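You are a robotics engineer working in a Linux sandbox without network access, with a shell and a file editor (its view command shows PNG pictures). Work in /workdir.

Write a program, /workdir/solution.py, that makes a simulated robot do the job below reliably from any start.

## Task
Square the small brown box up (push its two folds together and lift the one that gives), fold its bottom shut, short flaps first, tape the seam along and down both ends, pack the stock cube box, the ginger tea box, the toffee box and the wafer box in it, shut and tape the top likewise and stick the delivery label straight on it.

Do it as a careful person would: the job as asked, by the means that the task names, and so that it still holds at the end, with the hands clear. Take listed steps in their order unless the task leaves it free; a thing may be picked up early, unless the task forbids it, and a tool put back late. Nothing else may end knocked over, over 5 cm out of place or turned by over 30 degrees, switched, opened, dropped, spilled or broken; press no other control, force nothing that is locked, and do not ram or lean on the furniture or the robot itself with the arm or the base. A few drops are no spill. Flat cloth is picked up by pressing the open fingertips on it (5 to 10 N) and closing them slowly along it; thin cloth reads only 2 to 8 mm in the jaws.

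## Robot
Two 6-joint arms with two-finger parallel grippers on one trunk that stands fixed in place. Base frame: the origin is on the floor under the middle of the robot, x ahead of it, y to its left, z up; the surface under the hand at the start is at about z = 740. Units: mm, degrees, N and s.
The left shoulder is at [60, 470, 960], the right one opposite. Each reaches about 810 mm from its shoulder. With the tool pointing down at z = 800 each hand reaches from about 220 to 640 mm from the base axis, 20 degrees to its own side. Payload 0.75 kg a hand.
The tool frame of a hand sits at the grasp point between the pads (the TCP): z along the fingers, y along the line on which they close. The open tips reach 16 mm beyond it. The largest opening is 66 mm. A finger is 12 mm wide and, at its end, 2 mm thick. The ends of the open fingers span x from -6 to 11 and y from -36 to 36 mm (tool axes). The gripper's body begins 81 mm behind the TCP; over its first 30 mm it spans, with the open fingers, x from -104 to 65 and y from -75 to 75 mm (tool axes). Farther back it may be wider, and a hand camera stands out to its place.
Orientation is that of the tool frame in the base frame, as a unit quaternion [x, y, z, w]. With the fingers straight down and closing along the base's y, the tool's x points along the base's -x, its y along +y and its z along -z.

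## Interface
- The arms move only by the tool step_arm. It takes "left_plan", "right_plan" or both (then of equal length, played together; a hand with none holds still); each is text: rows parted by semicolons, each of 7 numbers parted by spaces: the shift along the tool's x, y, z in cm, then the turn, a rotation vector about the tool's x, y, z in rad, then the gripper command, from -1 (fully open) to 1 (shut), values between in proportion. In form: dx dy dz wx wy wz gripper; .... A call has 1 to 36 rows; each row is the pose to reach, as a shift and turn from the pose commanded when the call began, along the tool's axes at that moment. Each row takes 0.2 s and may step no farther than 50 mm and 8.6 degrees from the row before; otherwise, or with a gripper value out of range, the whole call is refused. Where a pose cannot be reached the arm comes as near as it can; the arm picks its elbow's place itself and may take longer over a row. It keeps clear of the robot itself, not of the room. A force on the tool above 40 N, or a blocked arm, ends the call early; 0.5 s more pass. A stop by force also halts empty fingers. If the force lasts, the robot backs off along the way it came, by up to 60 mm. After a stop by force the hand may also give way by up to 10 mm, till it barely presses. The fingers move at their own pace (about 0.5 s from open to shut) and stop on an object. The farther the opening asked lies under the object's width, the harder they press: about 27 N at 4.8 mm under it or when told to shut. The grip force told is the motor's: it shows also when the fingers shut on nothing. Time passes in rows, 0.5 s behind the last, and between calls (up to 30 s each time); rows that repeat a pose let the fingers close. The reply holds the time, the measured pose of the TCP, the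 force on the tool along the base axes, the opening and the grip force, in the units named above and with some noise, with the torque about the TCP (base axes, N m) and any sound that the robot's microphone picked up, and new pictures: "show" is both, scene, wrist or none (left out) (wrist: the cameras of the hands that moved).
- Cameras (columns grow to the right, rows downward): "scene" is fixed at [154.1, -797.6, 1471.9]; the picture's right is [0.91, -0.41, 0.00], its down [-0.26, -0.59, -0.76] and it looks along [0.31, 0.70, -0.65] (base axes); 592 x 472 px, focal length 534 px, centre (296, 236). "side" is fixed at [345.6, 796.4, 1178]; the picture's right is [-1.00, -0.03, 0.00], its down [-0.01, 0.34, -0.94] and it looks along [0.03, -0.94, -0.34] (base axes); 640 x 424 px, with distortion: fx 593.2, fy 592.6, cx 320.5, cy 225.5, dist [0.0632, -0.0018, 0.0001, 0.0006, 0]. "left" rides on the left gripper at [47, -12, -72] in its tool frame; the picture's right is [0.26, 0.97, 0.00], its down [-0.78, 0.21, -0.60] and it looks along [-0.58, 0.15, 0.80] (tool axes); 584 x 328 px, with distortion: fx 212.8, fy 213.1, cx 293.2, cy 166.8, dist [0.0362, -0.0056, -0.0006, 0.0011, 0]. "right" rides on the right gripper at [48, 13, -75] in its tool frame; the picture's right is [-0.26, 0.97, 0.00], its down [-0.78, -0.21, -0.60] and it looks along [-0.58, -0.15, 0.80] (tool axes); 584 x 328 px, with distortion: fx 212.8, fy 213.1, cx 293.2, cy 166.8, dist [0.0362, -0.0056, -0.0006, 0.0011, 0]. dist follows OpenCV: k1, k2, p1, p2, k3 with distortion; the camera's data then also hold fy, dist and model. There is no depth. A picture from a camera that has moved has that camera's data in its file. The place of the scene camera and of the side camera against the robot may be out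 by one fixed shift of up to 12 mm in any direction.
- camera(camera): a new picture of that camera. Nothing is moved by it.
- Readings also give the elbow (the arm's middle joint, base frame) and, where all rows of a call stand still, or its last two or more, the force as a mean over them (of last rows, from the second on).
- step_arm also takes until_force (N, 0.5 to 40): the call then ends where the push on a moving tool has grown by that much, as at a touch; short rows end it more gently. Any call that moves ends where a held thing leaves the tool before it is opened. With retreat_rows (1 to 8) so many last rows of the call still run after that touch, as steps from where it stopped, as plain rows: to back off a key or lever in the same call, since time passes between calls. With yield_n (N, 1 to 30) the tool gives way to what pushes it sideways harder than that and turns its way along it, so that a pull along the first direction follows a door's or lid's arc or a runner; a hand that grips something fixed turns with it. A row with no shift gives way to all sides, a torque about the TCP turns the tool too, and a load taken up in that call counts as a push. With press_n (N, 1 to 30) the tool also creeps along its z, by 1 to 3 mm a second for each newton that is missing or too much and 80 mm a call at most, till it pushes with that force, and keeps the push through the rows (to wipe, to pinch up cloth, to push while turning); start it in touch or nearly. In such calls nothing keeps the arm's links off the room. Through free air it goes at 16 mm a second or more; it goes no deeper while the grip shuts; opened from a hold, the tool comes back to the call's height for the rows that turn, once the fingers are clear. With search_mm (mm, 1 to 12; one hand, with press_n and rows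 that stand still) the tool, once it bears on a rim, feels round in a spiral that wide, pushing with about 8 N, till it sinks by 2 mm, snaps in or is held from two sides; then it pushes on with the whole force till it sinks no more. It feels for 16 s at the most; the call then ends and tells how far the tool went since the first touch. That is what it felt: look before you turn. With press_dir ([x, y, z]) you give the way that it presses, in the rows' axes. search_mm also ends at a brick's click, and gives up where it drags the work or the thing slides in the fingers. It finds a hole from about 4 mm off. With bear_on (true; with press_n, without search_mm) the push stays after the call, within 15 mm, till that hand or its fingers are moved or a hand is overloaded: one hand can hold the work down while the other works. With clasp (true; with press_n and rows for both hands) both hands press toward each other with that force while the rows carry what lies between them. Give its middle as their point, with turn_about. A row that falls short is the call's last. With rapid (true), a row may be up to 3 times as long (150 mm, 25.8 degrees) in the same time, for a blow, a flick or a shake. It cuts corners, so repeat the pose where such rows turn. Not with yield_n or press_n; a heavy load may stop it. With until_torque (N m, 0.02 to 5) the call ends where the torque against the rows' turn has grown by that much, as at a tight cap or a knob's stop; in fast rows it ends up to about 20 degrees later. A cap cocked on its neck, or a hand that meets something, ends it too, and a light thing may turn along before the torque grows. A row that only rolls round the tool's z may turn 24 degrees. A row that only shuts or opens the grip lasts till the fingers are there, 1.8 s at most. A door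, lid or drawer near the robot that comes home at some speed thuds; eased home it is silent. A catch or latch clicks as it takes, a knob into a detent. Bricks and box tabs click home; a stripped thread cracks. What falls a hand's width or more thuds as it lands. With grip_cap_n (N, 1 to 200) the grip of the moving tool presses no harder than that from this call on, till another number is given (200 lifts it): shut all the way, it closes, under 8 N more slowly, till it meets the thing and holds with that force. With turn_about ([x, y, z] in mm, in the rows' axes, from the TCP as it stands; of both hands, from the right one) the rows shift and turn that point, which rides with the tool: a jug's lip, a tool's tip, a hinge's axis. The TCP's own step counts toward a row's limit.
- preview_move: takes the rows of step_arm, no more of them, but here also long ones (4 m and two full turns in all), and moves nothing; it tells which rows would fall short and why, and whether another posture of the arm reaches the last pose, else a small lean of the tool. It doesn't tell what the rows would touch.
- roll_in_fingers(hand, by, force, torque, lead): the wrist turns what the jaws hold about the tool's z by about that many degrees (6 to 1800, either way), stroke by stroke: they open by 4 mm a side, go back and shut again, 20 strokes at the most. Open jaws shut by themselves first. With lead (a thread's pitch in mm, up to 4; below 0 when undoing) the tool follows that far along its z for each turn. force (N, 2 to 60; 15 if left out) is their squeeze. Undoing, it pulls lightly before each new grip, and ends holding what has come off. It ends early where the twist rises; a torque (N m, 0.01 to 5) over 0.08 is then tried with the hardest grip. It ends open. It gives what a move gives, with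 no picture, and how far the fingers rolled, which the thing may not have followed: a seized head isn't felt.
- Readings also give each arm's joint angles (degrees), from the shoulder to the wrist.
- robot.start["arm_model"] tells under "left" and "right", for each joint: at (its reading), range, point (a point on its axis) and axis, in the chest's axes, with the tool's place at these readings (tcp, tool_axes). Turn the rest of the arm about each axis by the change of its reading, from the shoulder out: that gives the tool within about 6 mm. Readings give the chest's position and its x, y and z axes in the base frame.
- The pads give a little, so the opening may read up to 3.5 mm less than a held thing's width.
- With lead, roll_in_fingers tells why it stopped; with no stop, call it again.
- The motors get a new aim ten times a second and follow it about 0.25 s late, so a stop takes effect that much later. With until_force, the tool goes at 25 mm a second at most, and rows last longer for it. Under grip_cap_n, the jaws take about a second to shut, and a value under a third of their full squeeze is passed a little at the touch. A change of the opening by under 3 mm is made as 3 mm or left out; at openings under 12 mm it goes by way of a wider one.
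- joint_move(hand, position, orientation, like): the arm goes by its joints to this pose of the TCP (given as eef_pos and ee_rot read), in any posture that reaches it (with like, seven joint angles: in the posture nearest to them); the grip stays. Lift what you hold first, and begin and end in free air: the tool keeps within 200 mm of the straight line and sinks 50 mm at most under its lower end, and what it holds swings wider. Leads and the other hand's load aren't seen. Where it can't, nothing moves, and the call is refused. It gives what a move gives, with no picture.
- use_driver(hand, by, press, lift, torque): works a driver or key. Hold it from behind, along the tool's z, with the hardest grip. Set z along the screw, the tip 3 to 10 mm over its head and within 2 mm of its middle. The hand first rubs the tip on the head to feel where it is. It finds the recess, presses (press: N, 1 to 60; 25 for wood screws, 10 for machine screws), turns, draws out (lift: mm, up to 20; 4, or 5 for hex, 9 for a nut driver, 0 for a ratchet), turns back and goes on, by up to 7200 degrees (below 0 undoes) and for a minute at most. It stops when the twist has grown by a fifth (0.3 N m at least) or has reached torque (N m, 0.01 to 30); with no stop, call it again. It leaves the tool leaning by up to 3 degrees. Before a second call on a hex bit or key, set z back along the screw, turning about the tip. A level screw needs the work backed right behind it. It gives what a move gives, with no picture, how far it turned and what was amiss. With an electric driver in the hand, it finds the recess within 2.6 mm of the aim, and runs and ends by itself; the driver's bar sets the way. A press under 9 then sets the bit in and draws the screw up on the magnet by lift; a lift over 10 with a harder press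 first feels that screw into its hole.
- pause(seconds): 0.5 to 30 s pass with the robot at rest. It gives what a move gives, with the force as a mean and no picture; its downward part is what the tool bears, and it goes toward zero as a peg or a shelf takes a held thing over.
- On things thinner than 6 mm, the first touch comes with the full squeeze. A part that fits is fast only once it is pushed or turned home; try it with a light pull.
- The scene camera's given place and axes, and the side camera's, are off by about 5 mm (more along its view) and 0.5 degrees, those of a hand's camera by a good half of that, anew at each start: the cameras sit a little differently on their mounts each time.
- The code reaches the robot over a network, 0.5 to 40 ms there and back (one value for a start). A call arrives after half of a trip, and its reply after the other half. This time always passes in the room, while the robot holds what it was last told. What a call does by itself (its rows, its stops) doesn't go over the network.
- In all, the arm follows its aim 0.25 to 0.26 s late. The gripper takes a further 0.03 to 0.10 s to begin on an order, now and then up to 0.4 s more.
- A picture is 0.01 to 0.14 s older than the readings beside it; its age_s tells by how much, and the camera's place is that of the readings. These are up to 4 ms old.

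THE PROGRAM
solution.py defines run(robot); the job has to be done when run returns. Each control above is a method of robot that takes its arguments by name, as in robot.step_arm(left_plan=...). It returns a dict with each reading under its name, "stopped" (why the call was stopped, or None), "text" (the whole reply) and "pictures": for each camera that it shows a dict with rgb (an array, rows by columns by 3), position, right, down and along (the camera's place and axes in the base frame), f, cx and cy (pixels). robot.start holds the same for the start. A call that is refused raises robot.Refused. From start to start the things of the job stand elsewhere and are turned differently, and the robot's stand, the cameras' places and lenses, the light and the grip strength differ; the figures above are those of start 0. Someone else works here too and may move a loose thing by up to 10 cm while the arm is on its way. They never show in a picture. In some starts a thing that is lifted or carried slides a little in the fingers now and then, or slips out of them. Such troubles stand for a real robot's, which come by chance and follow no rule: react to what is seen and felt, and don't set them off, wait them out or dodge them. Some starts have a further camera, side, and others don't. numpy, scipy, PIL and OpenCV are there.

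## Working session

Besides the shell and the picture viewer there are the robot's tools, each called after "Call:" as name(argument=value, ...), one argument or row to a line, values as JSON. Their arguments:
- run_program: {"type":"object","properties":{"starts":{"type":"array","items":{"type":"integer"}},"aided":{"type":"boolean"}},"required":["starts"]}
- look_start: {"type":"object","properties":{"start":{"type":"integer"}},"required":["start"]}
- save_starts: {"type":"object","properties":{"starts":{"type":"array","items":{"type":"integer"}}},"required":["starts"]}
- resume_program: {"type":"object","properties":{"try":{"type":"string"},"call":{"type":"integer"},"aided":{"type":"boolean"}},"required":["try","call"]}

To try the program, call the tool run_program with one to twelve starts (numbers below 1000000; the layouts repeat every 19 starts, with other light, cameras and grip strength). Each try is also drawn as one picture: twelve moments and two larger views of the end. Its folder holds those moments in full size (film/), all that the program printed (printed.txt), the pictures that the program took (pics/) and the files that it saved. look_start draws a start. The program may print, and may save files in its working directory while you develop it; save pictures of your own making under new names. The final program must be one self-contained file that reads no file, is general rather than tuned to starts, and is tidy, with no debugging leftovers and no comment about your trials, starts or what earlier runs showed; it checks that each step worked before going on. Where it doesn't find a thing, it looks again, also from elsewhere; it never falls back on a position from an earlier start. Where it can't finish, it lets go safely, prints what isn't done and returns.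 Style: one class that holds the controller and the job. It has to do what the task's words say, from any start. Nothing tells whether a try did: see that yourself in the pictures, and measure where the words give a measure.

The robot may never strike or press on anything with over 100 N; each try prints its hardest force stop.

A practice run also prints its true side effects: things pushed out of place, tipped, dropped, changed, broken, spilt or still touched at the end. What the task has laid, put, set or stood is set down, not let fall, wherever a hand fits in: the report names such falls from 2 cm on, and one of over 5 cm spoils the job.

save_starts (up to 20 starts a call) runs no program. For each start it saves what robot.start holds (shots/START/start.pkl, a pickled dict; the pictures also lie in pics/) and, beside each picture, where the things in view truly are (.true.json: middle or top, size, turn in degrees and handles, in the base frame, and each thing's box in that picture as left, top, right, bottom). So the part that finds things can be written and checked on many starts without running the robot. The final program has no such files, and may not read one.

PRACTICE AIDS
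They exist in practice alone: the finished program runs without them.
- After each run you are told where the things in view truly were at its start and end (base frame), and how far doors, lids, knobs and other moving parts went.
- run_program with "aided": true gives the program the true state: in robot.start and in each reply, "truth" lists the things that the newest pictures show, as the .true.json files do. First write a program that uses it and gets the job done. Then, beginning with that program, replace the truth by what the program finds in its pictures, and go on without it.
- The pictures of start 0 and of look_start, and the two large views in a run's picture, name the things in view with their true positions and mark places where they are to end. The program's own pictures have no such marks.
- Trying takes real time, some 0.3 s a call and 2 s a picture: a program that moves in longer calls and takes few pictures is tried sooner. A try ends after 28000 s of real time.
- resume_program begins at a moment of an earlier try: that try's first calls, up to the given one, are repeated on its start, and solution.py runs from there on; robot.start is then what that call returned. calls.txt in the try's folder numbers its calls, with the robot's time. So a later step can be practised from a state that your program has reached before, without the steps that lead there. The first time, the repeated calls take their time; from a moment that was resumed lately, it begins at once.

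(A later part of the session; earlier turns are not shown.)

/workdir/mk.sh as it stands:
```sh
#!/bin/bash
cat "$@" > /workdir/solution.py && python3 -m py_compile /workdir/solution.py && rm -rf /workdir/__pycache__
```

```bash
cd /workdir && sed -n 1,60p src/d_look.py; sed -n 1,60p src/b_see.py; grep -n "self.cast\|dazzled" src/*.py
```

```text
    # -------------------------------------------------------------- looking

    def viewpoints(self, hand, target, distance, slant, ignore=(), headings=(0, 360), below=-17, count=300):
        """Postures from which the hand's camera has a free sight of a point, so many degrees below its axis."""
        found, chance, solids = [], self.random.uniform, self.obstacles(ignore)
        theirs, sizes = self.balls(OTHER[hand], self.wanted[OTHER[hand]])
        for _ in range(count):
            along = lean(rot(UP, chance(*headings)) @ EX, chance(*slant))
            eye = target - chance(*distance) * along
            camera = pose(eye, rot(along, chance(0, 360)) @ axes(along, x=EX) @ rot(EX, below))
            postures = [q for q in self.postures(hand, camera @ inv(self.mount[hand]))
                        if self.ease(q[None]) > 10 and abs(q[4]) > .35]
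            sight = np.linspace(eye, target - 70 * along, 12)
            if postures and (np.linalg.norm(sight[:, None] - theirs, axis=2) - sizes).min() > 30 \
                    and all(block_distance(sight, solid).min() > 15 for solid in solids):
                found += postures
        found = np.reshape(found, (-1, 6))
        return found[(self.clearance(hand, found, opening=OPEN) > 35) & (found[:, 2] < 2.5)] if len(found) else found

    def picture(self, hand):
        """A view from a hand's camera: straightened, sorted by colour, with the arms marked as hiding it."""
        shot = self.call('camera', camera=hand)['pictures'][hand]
        view = dict(hand=hand, joints=self.joints(hand), focus=np.array([shot['f'], shot.get('fy', shot['f'])]),
                    centre=np.array([shot['cx'], shot['cy']]) - .5)
        lens = np.vstack([np.column_stack([np.diag(view['focus']), view['centre']]), UP])
        rgb = cv2.undistort(shot['rgb'], lens, np.array(shot.get('dist', [0] * 5), float)).astype(np.float32)
        if hand not in self.cast:
            self.cast[hand] = colour_cast(rgb) * (hand not in self.dazzled)
        colours = view['colours'] = classify(rgb, self.cast[hand], hand in self.dazzled)
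        fingers = np.vstack([(FINGER + [0, self.reading[hand + '_width'] / 2, 0]) * [1, s, 1] for s in (1, -1)])
        fingers = outline(view, project(view, self.mount[hand], fingers), np.arange(len(fingers)).reshape(2, -1))[0]
        other, (height, width) = OTHER[hand], colours.shape
        centres, radii = self.balls(other, self.joints(other), held=np.zeros((0, 4)))
        centres = apply(inv(self.camera(view)), centres[0])
        sight = rays(view, np.stack(np.meshgrid(np.arange(1.5, width, 4), np.arange(1.5, height, 4)), -1))
        beside = np.sqrt(np.abs((centres ** 2).sum(1) - np.maximum(sight @ centres.T, 0) ** 2)) - radii
        beside = cv2.resize(beside.min(-1), (width, height))
        plain = grown(~grown(~np.isin(colours, [COLOURS.index('grey'), COLOURS.index('dark')]) & (fingers == 0), 2), 3)
        vivid = np.isin(colours, [COLOURS.index(name) for name in ('yellow', 'green', 'red', 'blue')])
        hidden = ~vivid & ((fingers > 0) | (beside < -2)) | plain & (grown(fingers, 20) | (beside < 30))
        colours[hidden | grown(rgb.max(-1) == 0, 2)] = COLOURS.index('hidden')
        return dict(view, logs=np.log(cv2.GaussianBlur(rgb, (0, 0), 1) + 12),
                    layers=[*cv2.split(chroma(rgb, .4)), rgb[..., 1] / 500])

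    def camera(self, view):
        return self.tool(view['hand'], view['joints']) @ self.mount[view['hand']]

    def shows(self, view, points, colours):
        """For each of some points, whether a view has one of these colours there."""
        pixels = project(view, self.camera(view), points).T[::-1]
        found = map_coordinates(view['colours'], pixels, order=0, cval=COLOURS.index('hidden'))
        return np.isin(found, [COLOURS.index(colour) for colour in colours.split()])

    def drawn(self, views, model):
        """The pixels of a model's corners in each view, and for each look the rows of its shapes."""
        shapes = [shape for look in model for shape in model[look]]
        rows = iter(np.split(np.arange(sum(map(len, shapes))), np.cumsum([len(shape) for shape in shapes])))
        pixels = np.array([project(view, self.camera(view), np.vstack(shapes)) for view in views])
        return pixels, {look: [next(rows) for _ in model[look]] for look in model}

# ------------------------------------------------------------------ pictures

# Colours as log(R / G) and log(B / G). Dark and white are greys, told apart by their brightness.
COLOURS = ['table', 'grey', 'card', 'tape', 'yellow', 'green', 'red', 'blue', 'dark', 'white', 'hidden']
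SWATCHES = np.array([(0, -.15, .08), (1, 0, -.04), (1, .02, -.12), (2, .18, -.32), (2, .26, -.45), (3, .38, -.8),
                     (3, .38, -.6), (4, .17, -1), (4, .1, -.62), (5, -.45, -.6), (5, -.25, -.32), (6, .9, -.2),
                     (6, .45, -.1), (7, -.38, .38)], np.float32)


def chroma(rgb, blur=.8):
    logs = np.log(cv2.GaussianBlur(rgb, (0, 0), blur) + 12)
    return logs[..., ::2] - logs[..., 1:2]


def colour_cast(rgb):
    """A camera's cast, told by the card in one of its pictures. The floor may look like card: the table must agree."""
    table, card = chroma(rgb)[::4, ::4].reshape(-1, 2) - SWATCHES[[0, 3], None, 1:]
    rough = max(np.mgrid[-.2:.21:.02, -.2:.21:.02].reshape(2, -1).T,
                key=lambda cast: math.prod((np.abs(away - cast) < .04).all(1).sum() for away in (table, card)))
    near = card[np.linalg.norm(card - rough, axis=1) < .12]
    return .7 * np.median(np.vstack([near, np.zeros((20, 2), np.float32)]), 0)


def classify(rgb, cast, dazzled):
    """The colour of each pixel, as its place in COLOURS.

    In glare or shade, blue is only a little bluer than the table. To a dazzled camera, card and table are nearly white.
    """
    hues = chroma(rgb) - cast
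    distances = ((hues[:, :, None] - SWATCHES[:, 1:]) ** 2).sum(-1)
    colours = SWATCHES[distances.argmin(-1), 0].astype(np.uint8)
    light = cv2.GaussianBlur(rgb[..., 1], (0, 0), .8)
    table = np.median(np.append(light[(colours == 0) & (light > 70)], [130] * 500))
    blue = (chroma(rgb, 1.2) - cast) @ [-1, 1]
    bluer = blue - np.median(np.append(blue[colours == 0], [.21] * 500))
    colours[(colours == 0) & (bluer > np.clip(.28 * light / table, .09, .17))] = COLOURS.index('blue')
    colours[(colours < 2) & (light < .5 * table)] = COLOURS.index('dark')
    neutral = np.abs(hues - SWATCHES[1, 1:]).sum(-1) < .18
    colours[(colours < 2) & neutral & (light > min(1.3 * table, 220))] = COLOURS.index('white')
    if dazzled:
        pale = np.isin(colours, [COLOURS.index('grey'), COLOURS.index('white')]) & (light > 205)
        colours[pale] = np.where(hues[pale] @ [1, -1] > .08, COLOURS.index('card'), COLOURS.index('table'))
    return colours


def allow_for_shade(view, colour, cast):
    """Gives a colour to all pixels that have at least half its hue, however dark: so it looks inside the box."""
    card, own = (SWATCHES[SWATCHES[:, 0] == COLOURS.index(name)][0, 1:] + cast for name in ('card', colour))
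    away = np.linalg.norm(np.dstack(view['layers'][:2]) - .9 * own - .1 * card, axis=2) / math.dist(own, card)
    view['colours'][(away < .38) & (view['colours'] != COLOURS.index('hidden'))] = COLOURS.index(colour)


def evidence(view, look):
    """For each pixel 1, 0 or -1: it has a colour named in look before the slash, after it, or another."""
    if look not in view:
        own, doubtful = (np.isin(view['colours'], [COLOURS.index(name) for name in names.split()])
                         for names in (look + ' hidden').split('/'))
        size = 11 if look.startswith('white') else 5
        own = cv2.morphologyEx(own.astype(np.uint8), cv2.MORPH_CLOSE, np.ones((size, size)))
src/b_see.py:25:def classify(rgb, cast, dazzled):
src/b_see.py:28:    In glare or shade, blue is only a little bluer than the table. To a dazzled camera, card and table are nearly white.
src/b_see.py:41:    if dazzled:
src/c_ctrl.py:45:        self.cast = {}
src/c_ctrl.py:46:        self.dazzled = {h for h in SIDE if np.percentile(robot.start['pictures'][h]['rgb'], 65) > 230}
src/d_look.py:28:        if hand not in self.cast:
src/d_look.py:29:            self.cast[hand] = colour_cast(rgb) * (hand not in self.dazzled)
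src/d_look.py:30:        colours = view['colours'] = classify(rgb, self.cast[hand], hand in self.dazzled)
src/e_find.py:148:        views = self.overview(self.random.uniform(-60, 60) if self.cast else 0)
src/e_find.py:161:        if self.dazzled == {'left'}:
src/g_job.py:333:        allow_for_shade(view, GOODS[name][0], self.cast['right'])
src/g_job.py:670:        self.see('right' if 'left' in self.dazzled else 'left', 'feeder')
```

```bash
cd /workdir && ./mk.sh src/*.py && cp solution.py bak/final117.py && rm -rf bak/src117 && cp -r src bak/src117 && diff bak/final116.py solution.py; grep -n "truth\|open(\|imwrite\|np.save\|pickle" solution.py
```

```text
272,274c272,277
<     """A camera's cast, told by the card in one of its pictures."""
<     away = chroma(rgb).reshape(-1, 2) - SWATCHES[3, 1:]
<     return .7 * np.median(np.vstack([away[np.linalg.norm(away, axis=1) < .14], np.zeros((300, 2), np.float32)]), 0)
---
>     """A camera's cast, told by the card in one of its pictures. The floor may look like card: the table must agree."""
>     table, card = chroma(rgb)[::4, ::4].reshape(-1, 2) - SWATCHES[[0, 3], None, 1:]
>     rough = max(np.mgrid[-.2:.21:.02, -.2:.21:.02].reshape(2, -1).T,
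>                 key=lambda cast: math.prod((np.abs(away - cast) < .04).all(1).sum() for away in (table, card)))
>     near = card[np.linalg.norm(card - rough, axis=1) < .12]
>     return .7 * np.median(np.vstack([near, np.zeros((20, 2), np.float32)]), 0)
1189c1192,1194
<         colours = view['colours'] = classify(rgb, self.cast.setdefault(hand, colour_cast(rgb)), hand in self.dazzled)
---
>         if hand not in self.cast:
>             self.cast[hand] = colour_cast(rgb) * (hand not in self.dazzled)
>         colours = view['colours'] = classify(rgb, self.cast[hand], hand in self.dazzled)
```

Call:
run_program(
  starts=[290,291,292,293,294,295,296,297,298,299,300,301],
)

```text
start 290: the program ran to its end; ended at 1345 s after 473 calls; force stops 0; side effects: none; picture: runs/117_start290/film.png
truly, at the start (base frame, mm): small brown box middle [322.0, -156.0, 742.0], turned -75.0 degrees; stock cube box middle [264.0, 54.0, 755.0], turned -14.0 degrees; small brown box inside top [279.0, -168.0, 818.0], turned -75.0 degrees; ginger tea box middle [252.0, 188.0, 760.0], turned -7.0 degrees; toffee box middle [401.0, 119.0, 756.0], turned 4.0 degrees; wafer box middle [391.0, 267.0, 759.0], turned -93.0 degrees; delivery label middle [526.0, 86.0, 815.0], turned -72.0 degrees; label feeder middle [551.0, 94.0, 777.0], turned -72.0 degrees; small brown box back wall middle [361.0, -300.0, 751.0], turned to 178.0 degrees (shut 90.0, open 0.0); small brown box back top flap middle [447.0, -277.0, 751.0], turned to 0.0 degrees (shut 90.0, open 0.0); small brown box left wall middle [313.0, -122.0, 748.0], turned to 2.0 degrees (shut 90.0, open 0.0); small brown box back bottom flap middle [276.0, -324.0, 751.0], turned to 0.0 degrees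 (shut 90.0, open 0.0); small brown box right wall middle [371.0, -334.0, 744.0], turned to 2.0 degrees (shut 90.0, open 0.0); small brown box front top flap middle [408.0, -132.0, 742.0], turned to 0.0 degrees (shut 90.0, open 0.0); small brown box left top flap middle [395.0, -100.0, 748.0], turned to 0.0 degrees (shut 90.0, open 0.0); small brown box front bottom flap middle [236.0, -179.0, 742.0], turned to 0.0 degrees (shut 90.0, open 0.0)
truly, at the end (base frame, mm): small brown box middle [399.0, -81.0, 792.0], turned -30.0 degrees; stock cube box middle [338.0, -86.0, 762.0], turned -30.0 degrees; small brown box inside top [361.0, -147.0, 748.0], turned -30.0 degrees; ginger tea box middle [428.0, -134.0, 767.0], turned -31.0 degrees; toffee box middle [295.0, -157.0, 763.0], turned -29.0 degrees; wafer box middle [384.0, -209.0, 766.0], turned 152.0 degrees; delivery label middle [373.0, -123.0, 845.0], turned -120.0 degrees; red tape gun middle [369.0, -542.0, 769.0], turned -3.0 degrees; small brown box back top flap middle [342.0, -181.0, 843.0], turned to 90.2 degrees (shut 90.0, open 0.0); small brown box back wall middle [323.0, -214.0, 792.0], turned to 90.2 degrees (shut 90.0, open 0.0); small brown box right top flap middle [425.0, -184.0, 839.0], turned to 90.0 degrees (shut 90.0, open 0.0); small brown box right wall middle [458.0, -203.0, 792.0], turned to 89.8 degrees (shut 90.0, open 0.0); small brown box left top flap middle [297.0, -111.0, 839.0], turned to 90.0 degrees (shut 90.0, open 0.0); small brown box front top flap middle [380.0, -114.0, 843.0], turned to 90.3 degrees (shut 90.0, open 0.0); small brown box back bottom flap middle [342.0, -181.0, 742.0], turned to 90.0 degrees (shut 90.0, open 0.0)
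truly, parts that move: small brown box back wall turns from 90 (shut) to 0 (open) degrees: 178 at the start, 87.8 to 178 on the way, 90.2 at the end; small brown box back top flap turns from 90 (shut) to 0 (open) degrees: 0 at the start, -24.8 to 90.3 on the way, 90.2 at the end; small brown box left wall turns from 90 (shut) to 0 (open) degrees: 2 at the start, 2 to 92.2 on the way, 89.8 at the end; small brown box back bottom flap turns from 90 (shut) to 0 (open) degrees: 0 at the start, -10.4 to 90.3 on the way, 90 at the end; small brown box right wall turns from 90 (shut) to 0 (open) degrees: 2 at the start, 2 to 92.2 on the way, 89.8 at the end; small brown box front top flap turns from 90 (shut) to 0 (open) degrees: 0 at the start, -24.5 to 90.3 on the way, 90.3 at the end; small brown box left top flap turns from 90 (shut) to 0 (open) degrees: 0 at the start, 0 to 122.9 on the way, 90 at the end; small brown box front bottom flap turns from 90 (shut) to 0 (open) degrees: 0 at the start, -1.5 to 90.3 on the way, 90 at the end
The box is packed, taped and labelled.

start 291: the program ran to its end; ended at 1439 s after 521 calls; force stops 0; side effects: none; picture: runs/117_start291/film.png
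truly, at the start (base frame, mm): small brown box middle [357.0, -196.0, 742.0], turned -115.0 degrees; stock cube box middle [252.0, 14.0, 755.0], turned 0.0 degrees; small brown box inside top [316.0, -177.0, 818.0], turned -115.0 degrees; ginger tea box middle [346.0, 243.0, 760.0], turned 15.0 degrees; toffee box middle [355.0, -10.0, 756.0], turned -8.0 degrees; wafer box middle [325.0, 135.0, 759.0], turned 126.0 degrees; delivery label middle [493.0, 44.0, 815.0], turned -73.0 degrees; label feeder middle [518.0, 51.0, 777.0], turned -73.0 degrees; small brown box back top flap middle [374.0, -369.0, 751.0], turned to 0.0 degrees (shut 90.0, open 0.0); small brown box back wall middle [293.0, -332.0, 751.0], turned to 178.0 degrees (shut 90.0, open 0.0); small brown box front top flap middle [437.0, -233.0, 742.0], turned to 0.0 degrees (shut 90.0, open 0.0); small brown box left top flap middle [448.0, -200.0, 748.0], turned to 0.0 degrees (shut 90.0, open 0.0); small brown box left wall middle [371.0, -164.0, 748.0], turned to 2.0 degrees (shut 90.0, open 0.0); small brown box back bottom flap middle [213.0, -295.0, 751.0], turned to 0.0 degrees (shut 90.0, open 0.0); small brown box left bottom flap middle [294.0, -128.0, 748.0], turned to 0.0 degrees (shut 90.0, open 0.0); small brown box front bottom flap middle [276.0, -159.0, 742.0], turned to 0.0 degrees (shut 90.0, open 0.0)
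truly, at the end (base frame, mm): small brown box middle [368.0, -50.0, 792.0], turned -30.0 degrees; stock cube box middle [307.0, -56.0, 762.0], turned 150.0 degrees; small brown box inside top [330.0, -117.0, 748.0], turned -30.0 degrees; ginger tea box middle [402.0, -107.0, 767.0], turned -32.0 degrees; toffee box middle [262.0, -129.0, 763.0], turned -30.0 degrees; wafer box middle [364.0, -182.0, 766.0], turned 149.0 degrees; delivery label middle [344.0, -90.0, 845.0], turned -119.0 degrees; red tape gun middle [398.0, -582.0, 769.0], turned 24.0 degrees; small brown box back top flap middle [311.0, -151.0, 843.0], turned to 90.2 degrees (shut 90.0, open 0.0); small brown box back wall middle [292.0, -184.0, 792.0], turned to 90.5 degrees (shut 90.0, open 0.0); small brown box right top flap middle [394.0, -154.0, 839.0], turned to 90.0 degrees (shut 90.0, open 0.0); small brown box right wall middle [427.0, -173.0, 792.0], turned to 89.5 degrees (shut 90.0, open 0.0); small brown box front top flap middle [349.0, -84.0, 843.0], turned to 90.3 degrees (shut 90.0, open 0.0); small brown box left top flap middle [266.0, -80.0, 839.0], turned to 90.0 degrees (shut 90.0, open 0.0)
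truly, parts that move: small brown box back top flap turns from 90 (shut) to 0 (open) degrees: 0 at the start, -26.2 to 90.3 on the way, 90.2 at the end; small brown box back wall turns from 90 (shut) to 0 (open) degrees: 178 at the start, 90.4 to 178 on the way, 90.5 at the end; small brown box front top flap turns from 90 (shut) to 0 (open) degrees: 0 at the start, -23.3 to 90.3 on the way, 90.3 at the end; small brown box left top flap turns from 90 (shut) to 0 (open) degrees: 0 at the start, 0 to 117.9 on the way, 90 at the end; small brown box left wall turns from 90 (shut) to 0 (open) degrees: 2 at the start, 2 to 89.6 on the way, 89.5 at the end; small brown box back bottom flap turns from 90 (shut) to 0 (open) degrees: 0 at the start, -9.5 to 90.3 on the way, 90 at the end; small brown box left bottom flap turns from 90 (shut) to 0 (open) degrees: 0 at the start, 0 to 122.1 on the way, 89.7 at the end; small brown box front bottom flap turns from 90 (shut) to 0 (open) degrees: 0 at the start, -4 to 90.3 on the way, 90 at the end
The box is packed, taped and labelled.

start 292: the program ran to its end; ended at 1348 s after 495 calls; force stops 0; side effects: none; picture: runs/117_start292/film.png
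truly, at the start (base frame, mm): small brown box middle [319.0, -153.0, 742.0], turned -80.0 degrees; stock cube box middle [330.0, 60.0, 755.0], turned -93.0 degrees; small brown box inside top [275.0, -161.0, 818.0], turned -80.0 degrees; ginger tea box middle [304.0, 259.0, 760.0], turned 74.0 degrees; toffee box middle [448.0, 64.0, 756.0], turned -40.0 degrees; wafer box middle [456.0, 219.0, 759.0], turned 21.0 degrees; delivery label middle [598.0, 136.0, 815.0], turned -113.0 degrees; small brown box back wall middle [346.0, -300.0, 751.0], turned to 178.0 degrees (shut 90.0, open 0.0); small brown box back top flap middle [433.0, -285.0, 751.0], turned to 0.0 degrees (shut 90.0, open 0.0); small brown box left wall middle [313.0, -118.0, 748.0], turned to 2.0 degrees (shut 90.0, open 0.0); small brown box front top flap middle [407.0, -137.0, 742.0], turned to 0.0 degrees (shut 90.0, open 0.0); small brown box left top flap middle [397.0, -103.0, 748.0], turned to 0.0 degrees (shut 90.0, open 0.0); small brown box right wall middle [352.0, -335.0, 744.0], turned to 2.0 degrees (shut 90.0, open 0.0); small brown box right top flap middle [436.0, -320.0, 744.0], turned to -0.0 degrees (shut 90.0, open 0.0); small brown box back bottom flap middle [258.0, -316.0, 751.0], turned to 0.0 degrees (shut 90.0, open 0.0); small brown box front bottom flap middle [232.0, -169.0, 742.0], turned to 0.0 degrees (shut 90.0, open 0.0)
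truly, at the end (base frame, mm): small brown box middle [389.0, -42.0, 792.0], turned -33.0 degrees; stock cube box middle [329.0, -48.0, 762.0], turned -31.0 degrees; small brown box inside top [347.0, -106.0, 748.0], turned -33.0 degrees; ginger tea box middle [367.0, -168.0, 767.0], turned 152.0 degrees; toffee box middle [287.0, -117.0, 763.0], turned 149.0 degrees; wafer box middle [418.0, -103.0, 766.0], turned 149.0 degrees; delivery label middle [365.0, -83.0, 845.0], turned -123.0 degrees; red tape gun middle [510.0, -474.0, 769.0], turned 21.0 degrees; small brown box back top flap middle [327.0, -139.0, 843.0], turned to 90.2 degrees (shut 90.0, open 0.0); small brown box back wall middle [306.0, -171.0, 792.0], turned to 90.3 degrees (shut 90.0, open 0.0); small brown box right top flap middle [409.0, -146.0, 839.0], turned to 90.0 degrees (shut 90.0, open 0.0); small brown box right wall middle [442.0, -167.0, 792.0], turned to 89.7 degrees (shut 90.0, open 0.0)
truly, parts that move: small brown box back wall turns from 90 (shut) to 0 (open) degrees: 178 at the start, 88 to 178 on the way, 90.3 at the end; small brown box back top flap turns from 90 (shut) to 0 (open) degrees: 0 at the start, -25.9 to 90.3 on the way, 90.2 at the end; small brown box left wall turns from 90 (shut) to 0 (open) degrees: 2 at the start, 2 to 92 on the way, 89.7 at the end; small brown box front top flap turns from 90 (shut) to 0 (open) degrees: 0 at the start, -24.3 to 90.3 on the way, 90.3 at the end; small brown box left top flap turns from 90 (shut) to 0 (open) degrees: 0 at the start, 0 to 120.6 on the way, 90 at the end; small brown box right wall turns from 90 (shut) to 0 (open) degrees: 2 at the start, 2 to 92 on the way, 89.7 at the end; small brown box right top flap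 turns from 90 (shut) to 0 (open) degrees: -0 at the start, -0 to 118.6 on the way, 90 at the end; small brown box back bottom flap turns from 90 (shut) to 0 (open) degrees: 0 at the start, -10.3 to 90.3 on the way, 90 at the end
Could not pack 2 of the goods: a move was stopped in row 5 (left hand): the held thing left the tool; the commanded pose is now the measured one.
Could not shut and tape the top: a move was stopped in row 35 (right hand): the held thing left the tool; the commanded pose is now the measured one.
The box is packed, taped and labelled.

start 293: the program ran to its end; ended at 1493 s after 571 calls; force stops 0; side effects: none; picture: runs/117_start293/film.png
truly, at the start (base frame, mm): small brown box middle [414.0, -150.0, 742.0], turned -74.0 degrees; stock cube box middle [296.0, 34.0, 755.0], turned 15.0 degrees; small brown box inside top [371.0, -163.0, 818.0], turned -74.0 degrees; ginger tea box middle [241.0, 159.0, 760.0], turned -3.0 degrees; toffee box middle [415.0, 35.0, 756.0], turned -84.0 degrees; wafer box middle [404.0, 218.0, 759.0], turned 154.0 degrees; delivery label middle [540.0, 58.0, 815.0], turned -55.0 degrees; small brown box left wall middle [404.0, -116.0, 748.0], turned to 2.0 degrees (shut 90.0, open 0.0); small brown box left bottom flap middle [322.0, -140.0, 748.0], turned to 0.0 degrees (shut 90.0, open 0.0); small brown box front bottom flap middle [328.0, -175.0, 742.0], turned to 0.0 degrees (shut 90.0, open 0.0); small brown box left top flap middle [485.0, -93.0, 748.0], turned to 0.0 degrees (shut 90.0, open 0.0); small brown box back wall middle [456.0, -294.0, 751.0], turned to 178.0 degrees (shut 90.0, open 0.0); small brown box back bottom flap middle [371.0, -319.0, 751.0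], turned to 0.0 degrees (shut 90.0, open 0.0); small brown box front top flap middle [499.0, -125.0, 742.0], turned to 0.0 degrees (shut 90.0, open 0.0); small brown box right bottom flap middle [384.0, -352.0, 744.0], turned to -0.0 degrees (shut 90.0, open 0.0); small brown box right wall middle [466.0, -328.0, 744.0], turned to 2.0 degrees (shut 90.0, open 0.0)
truly, at the end (base frame, mm): small brown box middle [308.0, -143.0, 792.0], turned -1.0 degrees; stock cube box middle [259.0, -179.0, 762.0], turned 179.0 degrees; small brown box inside top [307.0, -220.0, 748.0], turned -1.0 degrees; ginger tea box middle [363.0, -262.0, 767.0], turned -178.0 degrees; toffee box middle [260.0, -259.0, 763.0], turned 179.0 degrees; wafer box middle [359.0, -181.0, 766.0], turned -179.0 degrees; delivery label middle [301.0, -193.0, 845.0], turned -91.0 degrees; small brown box back top flap middle [307.0, -259.0, 843.0], turned to 90.2 degrees (shut 90.0, open 0.0); small brown box back wall middle [307.0, -297.0, 792.0], turned to 90.4 degrees (shut 90.0, open 0.0); small brown box left top flap middle [234.0, -219.0, 839.0], turned to 90.0 degrees (shut 90.0, open 0.0); small brown box right top flap middle [381.0, -221.0, 839.0], turned to 90.0 degrees (shut 90.0, open 0.0); red tape gun middle [436.0, -519.0, 769.0], turned -2.0 degrees; small brown box front top flap middle [308.0, -182.0, 843.0], turned to 90.3 degrees (shut 90.0, open 0.0); small brown box left wall middle [196.0, -219.0, 792.0], turned to 89.6 degrees (shut 90.0, open 0.0); small brown box right wall middle [419.0, -222.0, 792.0], turned to 89.6 degrees (shut 90.0, open 0.0); small brown box back bottom flap middle [307.0, -259.0, 742.0], turned to 90.0 degrees (shut 90.0, open 0.0)
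truly, parts that move: small brown box left wall turns from 90 (shut) to 0 (open) degrees: 2 at the start, 2 to 91.2 on the way, 89.6 at the end; small brown box left bottom flap turns from 90 (shut) to 0 (open) degrees: 0 at the start, 0 to 127.6 on the way, 89.7 at the end; small brown box front bottom flap turns from 90 (shut) to 0 (open) degrees: 0 at the start, -1 to 90.3 on the way, 90 at the end; small brown box left top flap turns from 90 (shut) to 0 (open) degrees: 0 at the start, 0 to 123.5 on the way, 90 at the end; small brown box back wall turns from 90 (shut) to 0 (open) degrees: 178 at the start, 88.8 to 178 on the way, 90.4 at the end; small brown box back bottom flap turns from 90 (shut) to 0 (open) degrees: 0 at the start, -11 to 90.3 on the way, 90 at the end; small brown box front top flap turns from 90 (shut) to 0 (open) degrees: 0 at the start, -24.5 to 90.3 on the way, 90.3 at the end; small brown box right bottom flap turns from 90 (shut) to 0 (open) degrees: -0 at the start, -0 to 127.5 on the way, 89.7 at the end
Could not pack 2 of the goods: a move was stopped in row 5 (left hand): the held thing left the tool; the commanded pose is now the measured one.
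Could not shut and tape the top: the right hand cannot get at its work.
The box is packed, taped and labelled.

start 294: the program ran to its end; ended at 1442 s after 528 calls; force stops 0; side effects: none; picture: runs/117_start294/film.png
truly, at the start (base frame, mm): small brown box middle [405.0, -105.0, 742.0], turned -84.0 degrees; stock cube box middle [408.0, 68.0, 755.0], turned 171.0 degrees; small brown box inside top [360.0, -110.0, 818.0], turned -84.0 degrees; ginger tea box middle [328.0, 271.0, 760.0], turned 85.0 degrees; toffee box middle [442.0, 170.0, 756.0], turned 96.0 degrees; wafer box middle [589.0, 260.0, 759.0], turned -172.0 degrees; delivery label middle [610.0, 132.0, 815.0], turned -111.0 degrees; small brown box left wall middle [401.0, -70.0, 748.0], turned to 2.0 degrees (shut 90.0, open 0.0); small brown box left bottom flap middle [316.0, -79.0, 748.0], turned to 0.0 degrees (shut 90.0, open 0.0); small brown box front bottom flap middle [316.0, -114.0, 742.0], turned to 0.0 degrees (shut 90.0, open 0.0); small brown box back wall middle [420.0, -254.0, 751.0], turned to 178.0 degrees (shut 90.0, open 0.0); small brown box left top flap middle [485.0, -61.0, 748.0], turned to 0.0 degrees (shut 90.0, open 0.0); small brown box front top flap middle [493.0, -96.0, 742.0], turned to 0.0 degrees (shut 90.0, open 0.0); small brown box back bottom flap middle [332.0, -264.0, 751.0], turned to 0.0 degrees (shut 90.0, open 0.0); small brown box back top flap middle [509.0, -245.0, 751.0], turned to 0.0 degrees (shut 90.0, open 0.0); small brown box right wall middle [424.0, -289.0, 744.0], turned to 2.0 degrees (shut 90.0, open 0.0)
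truly, at the end (base frame, mm): small brown box middle [406.0, -72.0, 792.0], turned -36.0 degrees; stock cube box middle [346.0, -71.0, 762.0], turned -37.0 degrees; small brown box inside top [361.0, -134.0, 748.0], turned -36.0 degrees; ginger tea box middle [379.0, -203.0, 767.0], turned 148.0 degrees; toffee box middle [296.0, -134.0, 763.0], turned -35.0 degrees; wafer box middle [428.0, -137.0, 766.0], turned 146.0 degrees; delivery label middle [380.0, -111.0, 845.0], turned -126.0 degrees; small brown box back top flap middle [338.0, -165.0, 843.0], turned to 90.2 degrees (shut 90.0, open 0.0); small brown box right top flap middle [420.0, -178.0, 839.0], turned to 89.9 degrees (shut 90.0, open 0.0); small brown box back wall middle [316.0, -196.0, 792.0], turned to 90.3 degrees (shut 90.0, open 0.0); small brown box right wall middle [451.0, -200.0, 792.0], turned to 89.7 degrees (shut 90.0, open 0.0); red tape gun middle [563.0, -417.0, 769.0], turned 18.0 degrees; small brown box front top flap middle [384.0, -103.0, 843.0], turned to 90.3 degrees (shut 90.0, open 0.0); small brown box left top flap middle [302.0, -90.0, 839.0], turned to 89.9 degrees (shut 90.0, open 0.0)
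truly, parts that move: small brown box left wall turns from 90 (shut) to 0 (open) degrees: 2 at the start, 2 to 89.8 on the way, 89.7 at the end; small brown box left bottom flap turns from 90 (shut) to 0 (open) degrees: 0 at the start, 0 to 130.3 on the way, 89.7 at the end; small brown box front bottom flap turns from 90 (shut) to 0 (open) degrees: 0 at the start, -1.5 to 90.3 on the way, 90 at the end; small brown box back wall turns from 90 (shut) to 0 (open) degrees: 178 at the start, 90.2 to 178 on the way, 90.3 at the end; small brown box left top flap turns from 90 (shut) to 0 (open) degrees: 0 at the start, 0 to 117.4 on the way, 89.9 at the end; small brown box front top flap turns from 90 (shut) to 0 (open) degrees: 0 at the start, -19.6 to 90.3 on the way, 90.3 at the end; small brown box back bottom flap turns from 90 (shut) to 0 (open) degrees: 0 at the start, -10.1 to 90.3 on the way, 90 at the end; small brown box back top flap turns from 90 (shut) to 0 (open) degrees: 0 at the start, -24.6 to 90.3 on the way, 90.2 at the end
Could not shut and tape its bottom: a move was stopped in row 17 (right hand): the held thing left the tool; the commanded pose is now the measured one.
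The box is packed, taped and labelled.

start 295: the program ran to its end; ended at 1343 s after 484 calls; force stops 0; side effects: none; picture: runs/117_start295/film.png
truly, at the start (base frame, mm): small brown box middle [375.0, -153.0, 742.0], turned -73.0 degrees; stock cube box middle [352.0, 87.0, 755.0], turned -107.0 degrees; small brown box inside top [332.0, -166.0, 818.0], turned -73.0 degrees; ginger tea box middle [336.0, 238.0, 760.0], turned -14.0 degrees; toffee box middle [447.0, 103.0, 756.0], turned 51.0 degrees; wafer box middle [561.0, -25.0, 759.0], turned -152.0 degrees; delivery label middle [570.0, 118.0, 815.0], turned -63.0 degrees; small brown box left wall middle [365.0, -120.0, 748.0], turned to 2.0 degrees (shut 90.0, open 0.0); small brown box left bottom flap middle [283.0, -144.0, 748.0], turned to 0.0 degrees (shut 90.0, open 0.0); small brown box front bottom flap middle [290.0, -179.0, 742.0], turned to 0.0 degrees (shut 90.0, open 0.0); small brown box back wall middle [418.0, -297.0, 751.0], turned to 178.0 degrees (shut 90.0, open 0.0); small brown box left top flap middle [446.0, -95.0, 748.0], turned to 0.0 degrees (shut 90.0, open 0.0); small brown box front top flap middle [460.0, -128.0, 742.0], turned to 0.0 degrees (shut 90.0, open 0.0); small brown box back bottom flap middle [333.0, -322.0, 751.0], turned to 0.0 degrees (shut 90.0, open 0.0); small brown box back top flap middle [503.0, -272.0, 751.0], turned to 0.0 degrees (shut 90.0, open 0.0); small brown box right wall middle [428.0, -331.0, 744.0], turned to 2.0 degrees (shut 90.0, open 0.0)
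truly, at the end (base frame, mm): small brown box middle [383.0, -49.0, 792.0], turned -30.0 degrees; stock cube box middle [323.0, -58.0, 762.0], turned -29.0 degrees; small brown box inside top [345.0, -116.0, 748.0], turned -30.0 degrees; ginger tea box middle [410.0, -105.0, 767.0], turned -31.0 degrees; toffee box middle [282.0, -125.0, 763.0], turned -28.0 degrees; wafer box middle [371.0, -178.0, 766.0], turned 150.0 degrees; delivery label middle [358.0, -90.0, 845.0], turned -121.0 degrees; red tape gun middle [432.0, -499.0, 769.0], turned 2.0 degrees; small brown box back top flap middle [326.0, -150.0, 843.0], turned to 90.2 degrees (shut 90.0, open 0.0); small brown box back wall middle [307.0, -183.0, 792.0], turned to 90.3 degrees (shut 90.0, open 0.0); small brown box right top flap middle [409.0, -153.0, 839.0], turned to 90.0 degrees (shut 90.0, open 0.0); small brown box right wall middle [442.0, -172.0, 792.0], turned to 89.7 degrees (shut 90.0, open 0.0); small brown box front top flap middle [364.0, -82.0, 843.0], turned to 90.3 degrees (shut 90.0, open 0.0); small brown box left top flap middle [281.0, -80.0, 839.0], turned to 90.0 degrees (shut 90.0, open 0.0)
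truly, parts that move: small brown box left wall turns from 90 (shut) to 0 (open) degrees: 2 at the start, 2 to 89.8 on the way, 89.7 at the end; small brown box left bottom flap turns from 90 (shut) to 0 (open) degrees: 0 at the start, 0 to 121.3 on the way, 89.7 at the end; small brown box front bottom flap turns from 90 (shut) to 0 (open) degrees: 0 at the start, -0.9 to 90.3 on the way, 90 at the end; small brown box back wall turns from 90 (shut) to 0 (open) degrees: 178 at the start, 90.2 to 178 on the way, 90.3 at the end; small brown box left top flap turns from 90 (shut) to 0 (open) degrees: 0 at the start, 0 to 122.9 on the way, 90 at the end; small brown box front top flap turns from 90 (shut) to 0 (open) degrees: 0 at the start, -23.5 to 90.3 on the way, 90.3 at the end; small brown box back bottom flap turns from 90 (shut) to 0 (open) degrees: 0 at the start, -5.3 to 90.3 on the way, 90 at the end; small brown box back top flap turns from 90 (shut) to 0 (open) degrees: 0 at the start, -26 to 90.3 on the way, 90.2 at the end
The box is packed, taped and labelled.

start 296: the program ran to its end; ended at 1389 s after 510 calls; force stops 0; side effects: none; picture: runs/117_start296/film.png
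truly, at the start (base frame, mm): small brown box middle [399.0, -94.0, 742.0], turned -107.0 degrees; stock cube box middle [231.0, 85.0, 755.0], turned 1.0 degrees; small brown box inside top [356.0, -81.0, 818.0], turned -107.0 degrees; ginger tea box middle [359.0, 99.0, 760.0], turned 164.0 degrees; toffee box middle [330.0, 294.0, 756.0], turned -62.0 degrees; wafer box middle [295.0, 193.0, 759.0], turned -5.0 degrees; delivery label middle [482.0, 155.0, 815.0], turned -61.0 degrees; small brown box left bottom flap middle [328.0, -36.0, 748.0], turned to 0.0 degrees (shut 90.0, open 0.0); small brown box front bottom flap middle [314.0, -68.0, 742.0], turned to 0.0 degrees (shut 90.0, open 0.0); small brown box left wall middle [409.0, -61.0, 748.0], turned to 2.0 degrees (shut 90.0, open 0.0); small brown box back bottom flap middle [270.0, -211.0, 751.0], turned to 0.0 degrees (shut 90.0, open 0.0); small brown box back wall middle [355.0, -237.0, 751.0], turned to 178.0 degrees (shut 90.0, open 0.0); small brown box left top flap middle [491.0, -86.0, 748.0], turned to 0.0 degrees (shut 90.0, open 0.0); small brown box front top flap middle [484.0, -121.0, 742.0], turned to 0.0 degrees (shut 90.0, open 0.0); small brown box right bottom flap middle [263.0, -246.0, 744.0], turned to -0.0 degrees (shut 90.0, open 0.0); small brown box right wall middle [344.0, -271.0, 744.0], turned to 2.0 degrees (shut 90.0, open 0.0)
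truly, at the end (base frame, mm): small brown box middle [385.0, -49.0, 792.0], turned -34.0 degrees; stock cube box middle [323.0, -50.0, 762.0], turned 146.0 degrees; small brown box inside top [342.0, -113.0, 748.0], turned -34.0 degrees; ginger tea box middle [413.0, -103.0, 767.0], turned -35.0 degrees; toffee box middle [277.0, -121.0, 763.0], turned 147.0 degrees; wafer box middle [364.0, -174.0, 766.0], turned 145.0 degrees; delivery label middle [360.0, -89.0, 845.0], turned -125.0 degrees; red tape gun middle [376.0, -500.0, 769.0], turned 2.0 degrees; small brown box back top flap middle [321.0, -145.0, 843.0], turned to 90.2 degrees (shut 90.0, open 0.0); small brown box right top flap middle [404.0, -154.0, 839.0], turned to 90.0 degrees (shut 90.0, open 0.0); small brown box back wall middle [300.0, -177.0, 792.0], turned to 90.1 degrees (shut 90.0, open 0.0); small brown box right wall middle [435.0, -175.0, 792.0], turned to 89.9 degrees (shut 90.0, open 0.0); small brown box front top flap middle [364.0, -81.0, 843.0], turned to 90.3 degrees (shut 90.0, open 0.0)
truly, parts that move: small brown box left bottom flap turns from 90 (shut) to 0 (open) degrees: 0 at the start, 0 to 122 on the way, 89.7 at the end; small brown box front bottom flap turns from 90 (shut) to 0 (open) degrees: 0 at the start, -0.9 to 90.3 on the way, 90 at the end; small brown box left wall turns from 90 (shut) to 0 (open) degrees: 2 at the start, 2 to 92 on the way, 89.9 at the end; small brown box back bottom flap turns from 90 (shut) to 0 (open) degrees: 0 at the start, -11.2 to 90.3 on the way, 90 at the end; small brown box back wall turns from 90 (shut) to 0 (open) degrees: 178 at the start, 88 to 178 on the way, 90.1 at the end; small brown box left top flap turns from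 90 (shut) to 0 (open) degrees: 0 at the start, 0 to 120.5 on the way, 90 at the end; small brown box front top flap turns from 90 (shut) to 0 (open) degrees: 0 at the start, -23.6 to 90.3 on the way, 90.3 at the end; small brown box right bottom flap turns from 90 (shut) to 0 (open) degrees: -0 at the start, -0 to 122.3 on the way, 89.7 at the end
The box is packed, taped and labelled.

start 297: the program ran to its end; ended at 1636 s after 600 calls; force stops 0; side effects: none; picture: runs/117_start297/film.png
truly, at the start (base frame, mm): small brown box middle [375.0, -162.0, 742.0], turned -86.0 degrees; stock cube box middle [292.0, -3.0, 755.0], turned 175.0 degrees; small brown box inside top [331.0, -165.0, 818.0], turned -86.0 degrees; ginger tea box middle [338.0, 165.0, 760.0], turned -4.0 degrees; toffee box middle [424.0, 55.0, 756.0], turned 36.0 degrees; wafer box middle [282.0, 277.0, 759.0], turned 164.0 degrees; delivery label middle [543.0, 120.0, 815.0], turned -65.0 degrees; label feeder middle [566.0, 131.0, 777.0], turned -65.0 degrees; small brown box left wall middle [373.0, -127.0, 748.0], turned to 2.0 degrees (shut 90.0, open 0.0); small brown box left bottom flap middle [288.0, -133.0, 748.0], turned to 0.0 degrees (shut 90.0, open 0.0); small brown box front bottom flap middle [286.0, -168.0, 742.0], turned to 0.0 degrees (shut 90.0, open 0.0); small brown box left top flap middle [457.0, -121.0, 748.0], turned to 0.0 degrees (shut 90.0, open 0.0); small brown box back bottom flap middle [297.0, -317.0, 751.0], turned to 0.0 degrees (shut 90.0, open 0.0); small brown box back wall middle [386.0, -311.0, 751.0], turned to 178.0 degrees (shut 90.0, open 0.0); small brown box front top flap middle [464.0, -155.0, 742.0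], turned to 0.0 degrees (shut 90.0, open 0.0); small brown box right bottom flap middle [303.0, -352.0, 744.0], turned to -0.0 degrees (shut 90.0, open 0.0)
truly, at the end (base frame, mm): small brown box middle [391.0, -53.0, 792.0], turned -35.0 degrees; stock cube box middle [331.0, -49.0, 762.0], turned -36.0 degrees; small brown box inside top [347.0, -116.0, 748.0], turned -35.0 degrees; ginger tea box middle [420.0, -109.0, 767.0], turned 146.0 degrees; toffee box middle [284.0, -122.0, 763.0], turned 145.0 degrees; wafer box middle [369.0, -176.0, 766.0], turned -34.0 degrees; delivery label middle [359.0, -92.0, 845.0], turned -125.0 degrees; red tape gun middle [413.0, -521.0, 769.0], turned 10.0 degrees; small brown box back top flap middle [326.0, -148.0, 843.0], turned to 90.2 degrees (shut 90.0, open 0.0); small brown box right top flap middle [408.0, -159.0, 839.0], turned to 89.9 degrees (shut 90.0, open 0.0); small brown box back wall middle [304.0, -180.0, 792.0], turned to 90.3 degrees (shut 90.0, open 0.0); small brown box right wall middle [439.0, -180.0, 792.0], turned to 89.7 degrees (shut 90.0, open 0.0)
truly, parts that move: small brown box left wall turns from 90 (shut) to 0 (open) degrees: 2 at the start, 2 to 89.8 on the way, 89.7 at the end; small brown box left bottom flap turns from 90 (shut) to 0 (open) degrees: 0 at the start, 0 to 123.6 on the way, 89.7 at the end; small brown box front bottom flap turns from 90 (shut) to 0 (open) degrees: 0 at the start, -1.5 to 90.3 on the way, 90 at the end; small brown box left top flap turns from 90 (shut) to 0 (open) degrees: 0 at the start, 0 to 112.1 on the way, 89.9 at the end; small brown box back bottom flap turns from 90 (shut) to 0 (open) degrees: 0 at the start, -10.4 to 90.3 on the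 way, 90 at the end; small brown box back wall turns from 90 (shut) to 0 (open) degrees: 178 at the start, 90.2 to 178 on the way, 90.3 at the end; small brown box front top flap turns from 90 (shut) to 0 (open) degrees: 0 at the start, -21.3 to 90.3 on the way, 90.3 at the end; small brown box right bottom flap turns from 90 (shut) to 0 (open) degrees: -0 at the start, -0 to 121.3 on the way, 89.7 at the end
Could not shut and tape its bottom: a move was stopped in row 8 (right hand): the held thing left the tool; the commanded pose is now the measured one.
Could not shut and tape the top: the tape was not cut.
The box is packed, taped and labelled.

start 298: the program ran to its end; ended at 1416 s after 516 calls; force stops 0; side effects: none; picture: runs/117_start298/film.png
truly, at the start (base frame, mm): small brown box middle [414.0, -236.0, 742.0], turned -106.0 degrees; stock cube box middle [299.0, -31.0, 755.0], turned -13.0 degrees; small brown box inside top [371.0, -224.0, 818.0], turned -106.0 degrees; ginger tea box middle [273.0, 90.0, 760.0], turned 53.0 degrees; toffee box middle [449.0, -19.0, 756.0], turned 66.0 degrees; wafer box middle [518.0, 146.0, 759.0], turned -11.0 degrees; delivery label middle [596.0, 19.0, 815.0], turned -91.0 degrees; small brown box left bottom flap middle [342.0, -179.0, 748.0], turned to 0.0 degrees (shut 90.0, open 0.0); small brown box front bottom flap middle [328.0, -211.0, 742.0], turned to 0.0 degrees (shut 90.0, open 0.0); small brown box left wall middle [424.0, -202.0, 748.0], turned to 2.0 degrees (shut 90.0, open 0.0); small brown box back bottom flap middle [287.0, -355.0, 751.0], turned to 0.0 degrees (shut 90.0, open 0.0); small brown box back wall middle [372.0, -380.0, 751.0], turned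 to 178.0 degrees (shut 90.0, open 0.0); small brown box right bottom flap middle [281.0, -390.0, 744.0], turned to -0.0 degrees (shut 90.0, open 0.0); small brown box left top flap middle [505.0, -226.0, 748.0], turned to 0.0 degrees (shut 90.0, open 0.0); small brown box front top flap middle [499.0, -261.0, 742.0], turned to 0.0 degrees (shut 90.0, open 0.0); small brown box right wall middle [362.0, -414.0, 744.0], turned to 2.0 degrees (shut 90.0, open 0.0)
truly, at the end (base frame, mm): small brown box middle [380.0, -50.0, 792.0], turned -29.0 degrees; stock cube box middle [320.0, -56.0, 762.0], turned -28.0 degrees; small brown box inside top [342.0, -117.0, 748.0], turned -29.0 degrees; ginger tea box middle [367.0, -181.0, 767.0], turned -29.0 degrees; toffee box middle [282.0, -131.0, 763.0], turned 153.0 degrees; wafer box middle [406.0, -108.0, 766.0], turned -27.0 degrees; delivery label middle [355.0, -95.0, 845.0], turned -120.0 degrees; red tape gun middle [390.0, -665.0, 769.0], turned 20.0 degrees; small brown box back top flap middle [324.0, -152.0, 843.0], turned to 90.2 degrees (shut 90.0, open 0.0); small brown box back wall middle [306.0, -185.0, 792.0], turned to 90.3 degrees (shut 90.0, open 0.0); small brown box right top flap middle [407.0, -154.0, 839.0], turned to 90.0 degrees (shut 90.0, open 0.0); small brown box right wall middle [440.0, -172.0, 792.0], turned to 89.7 degrees (shut 90.0, open 0.0)
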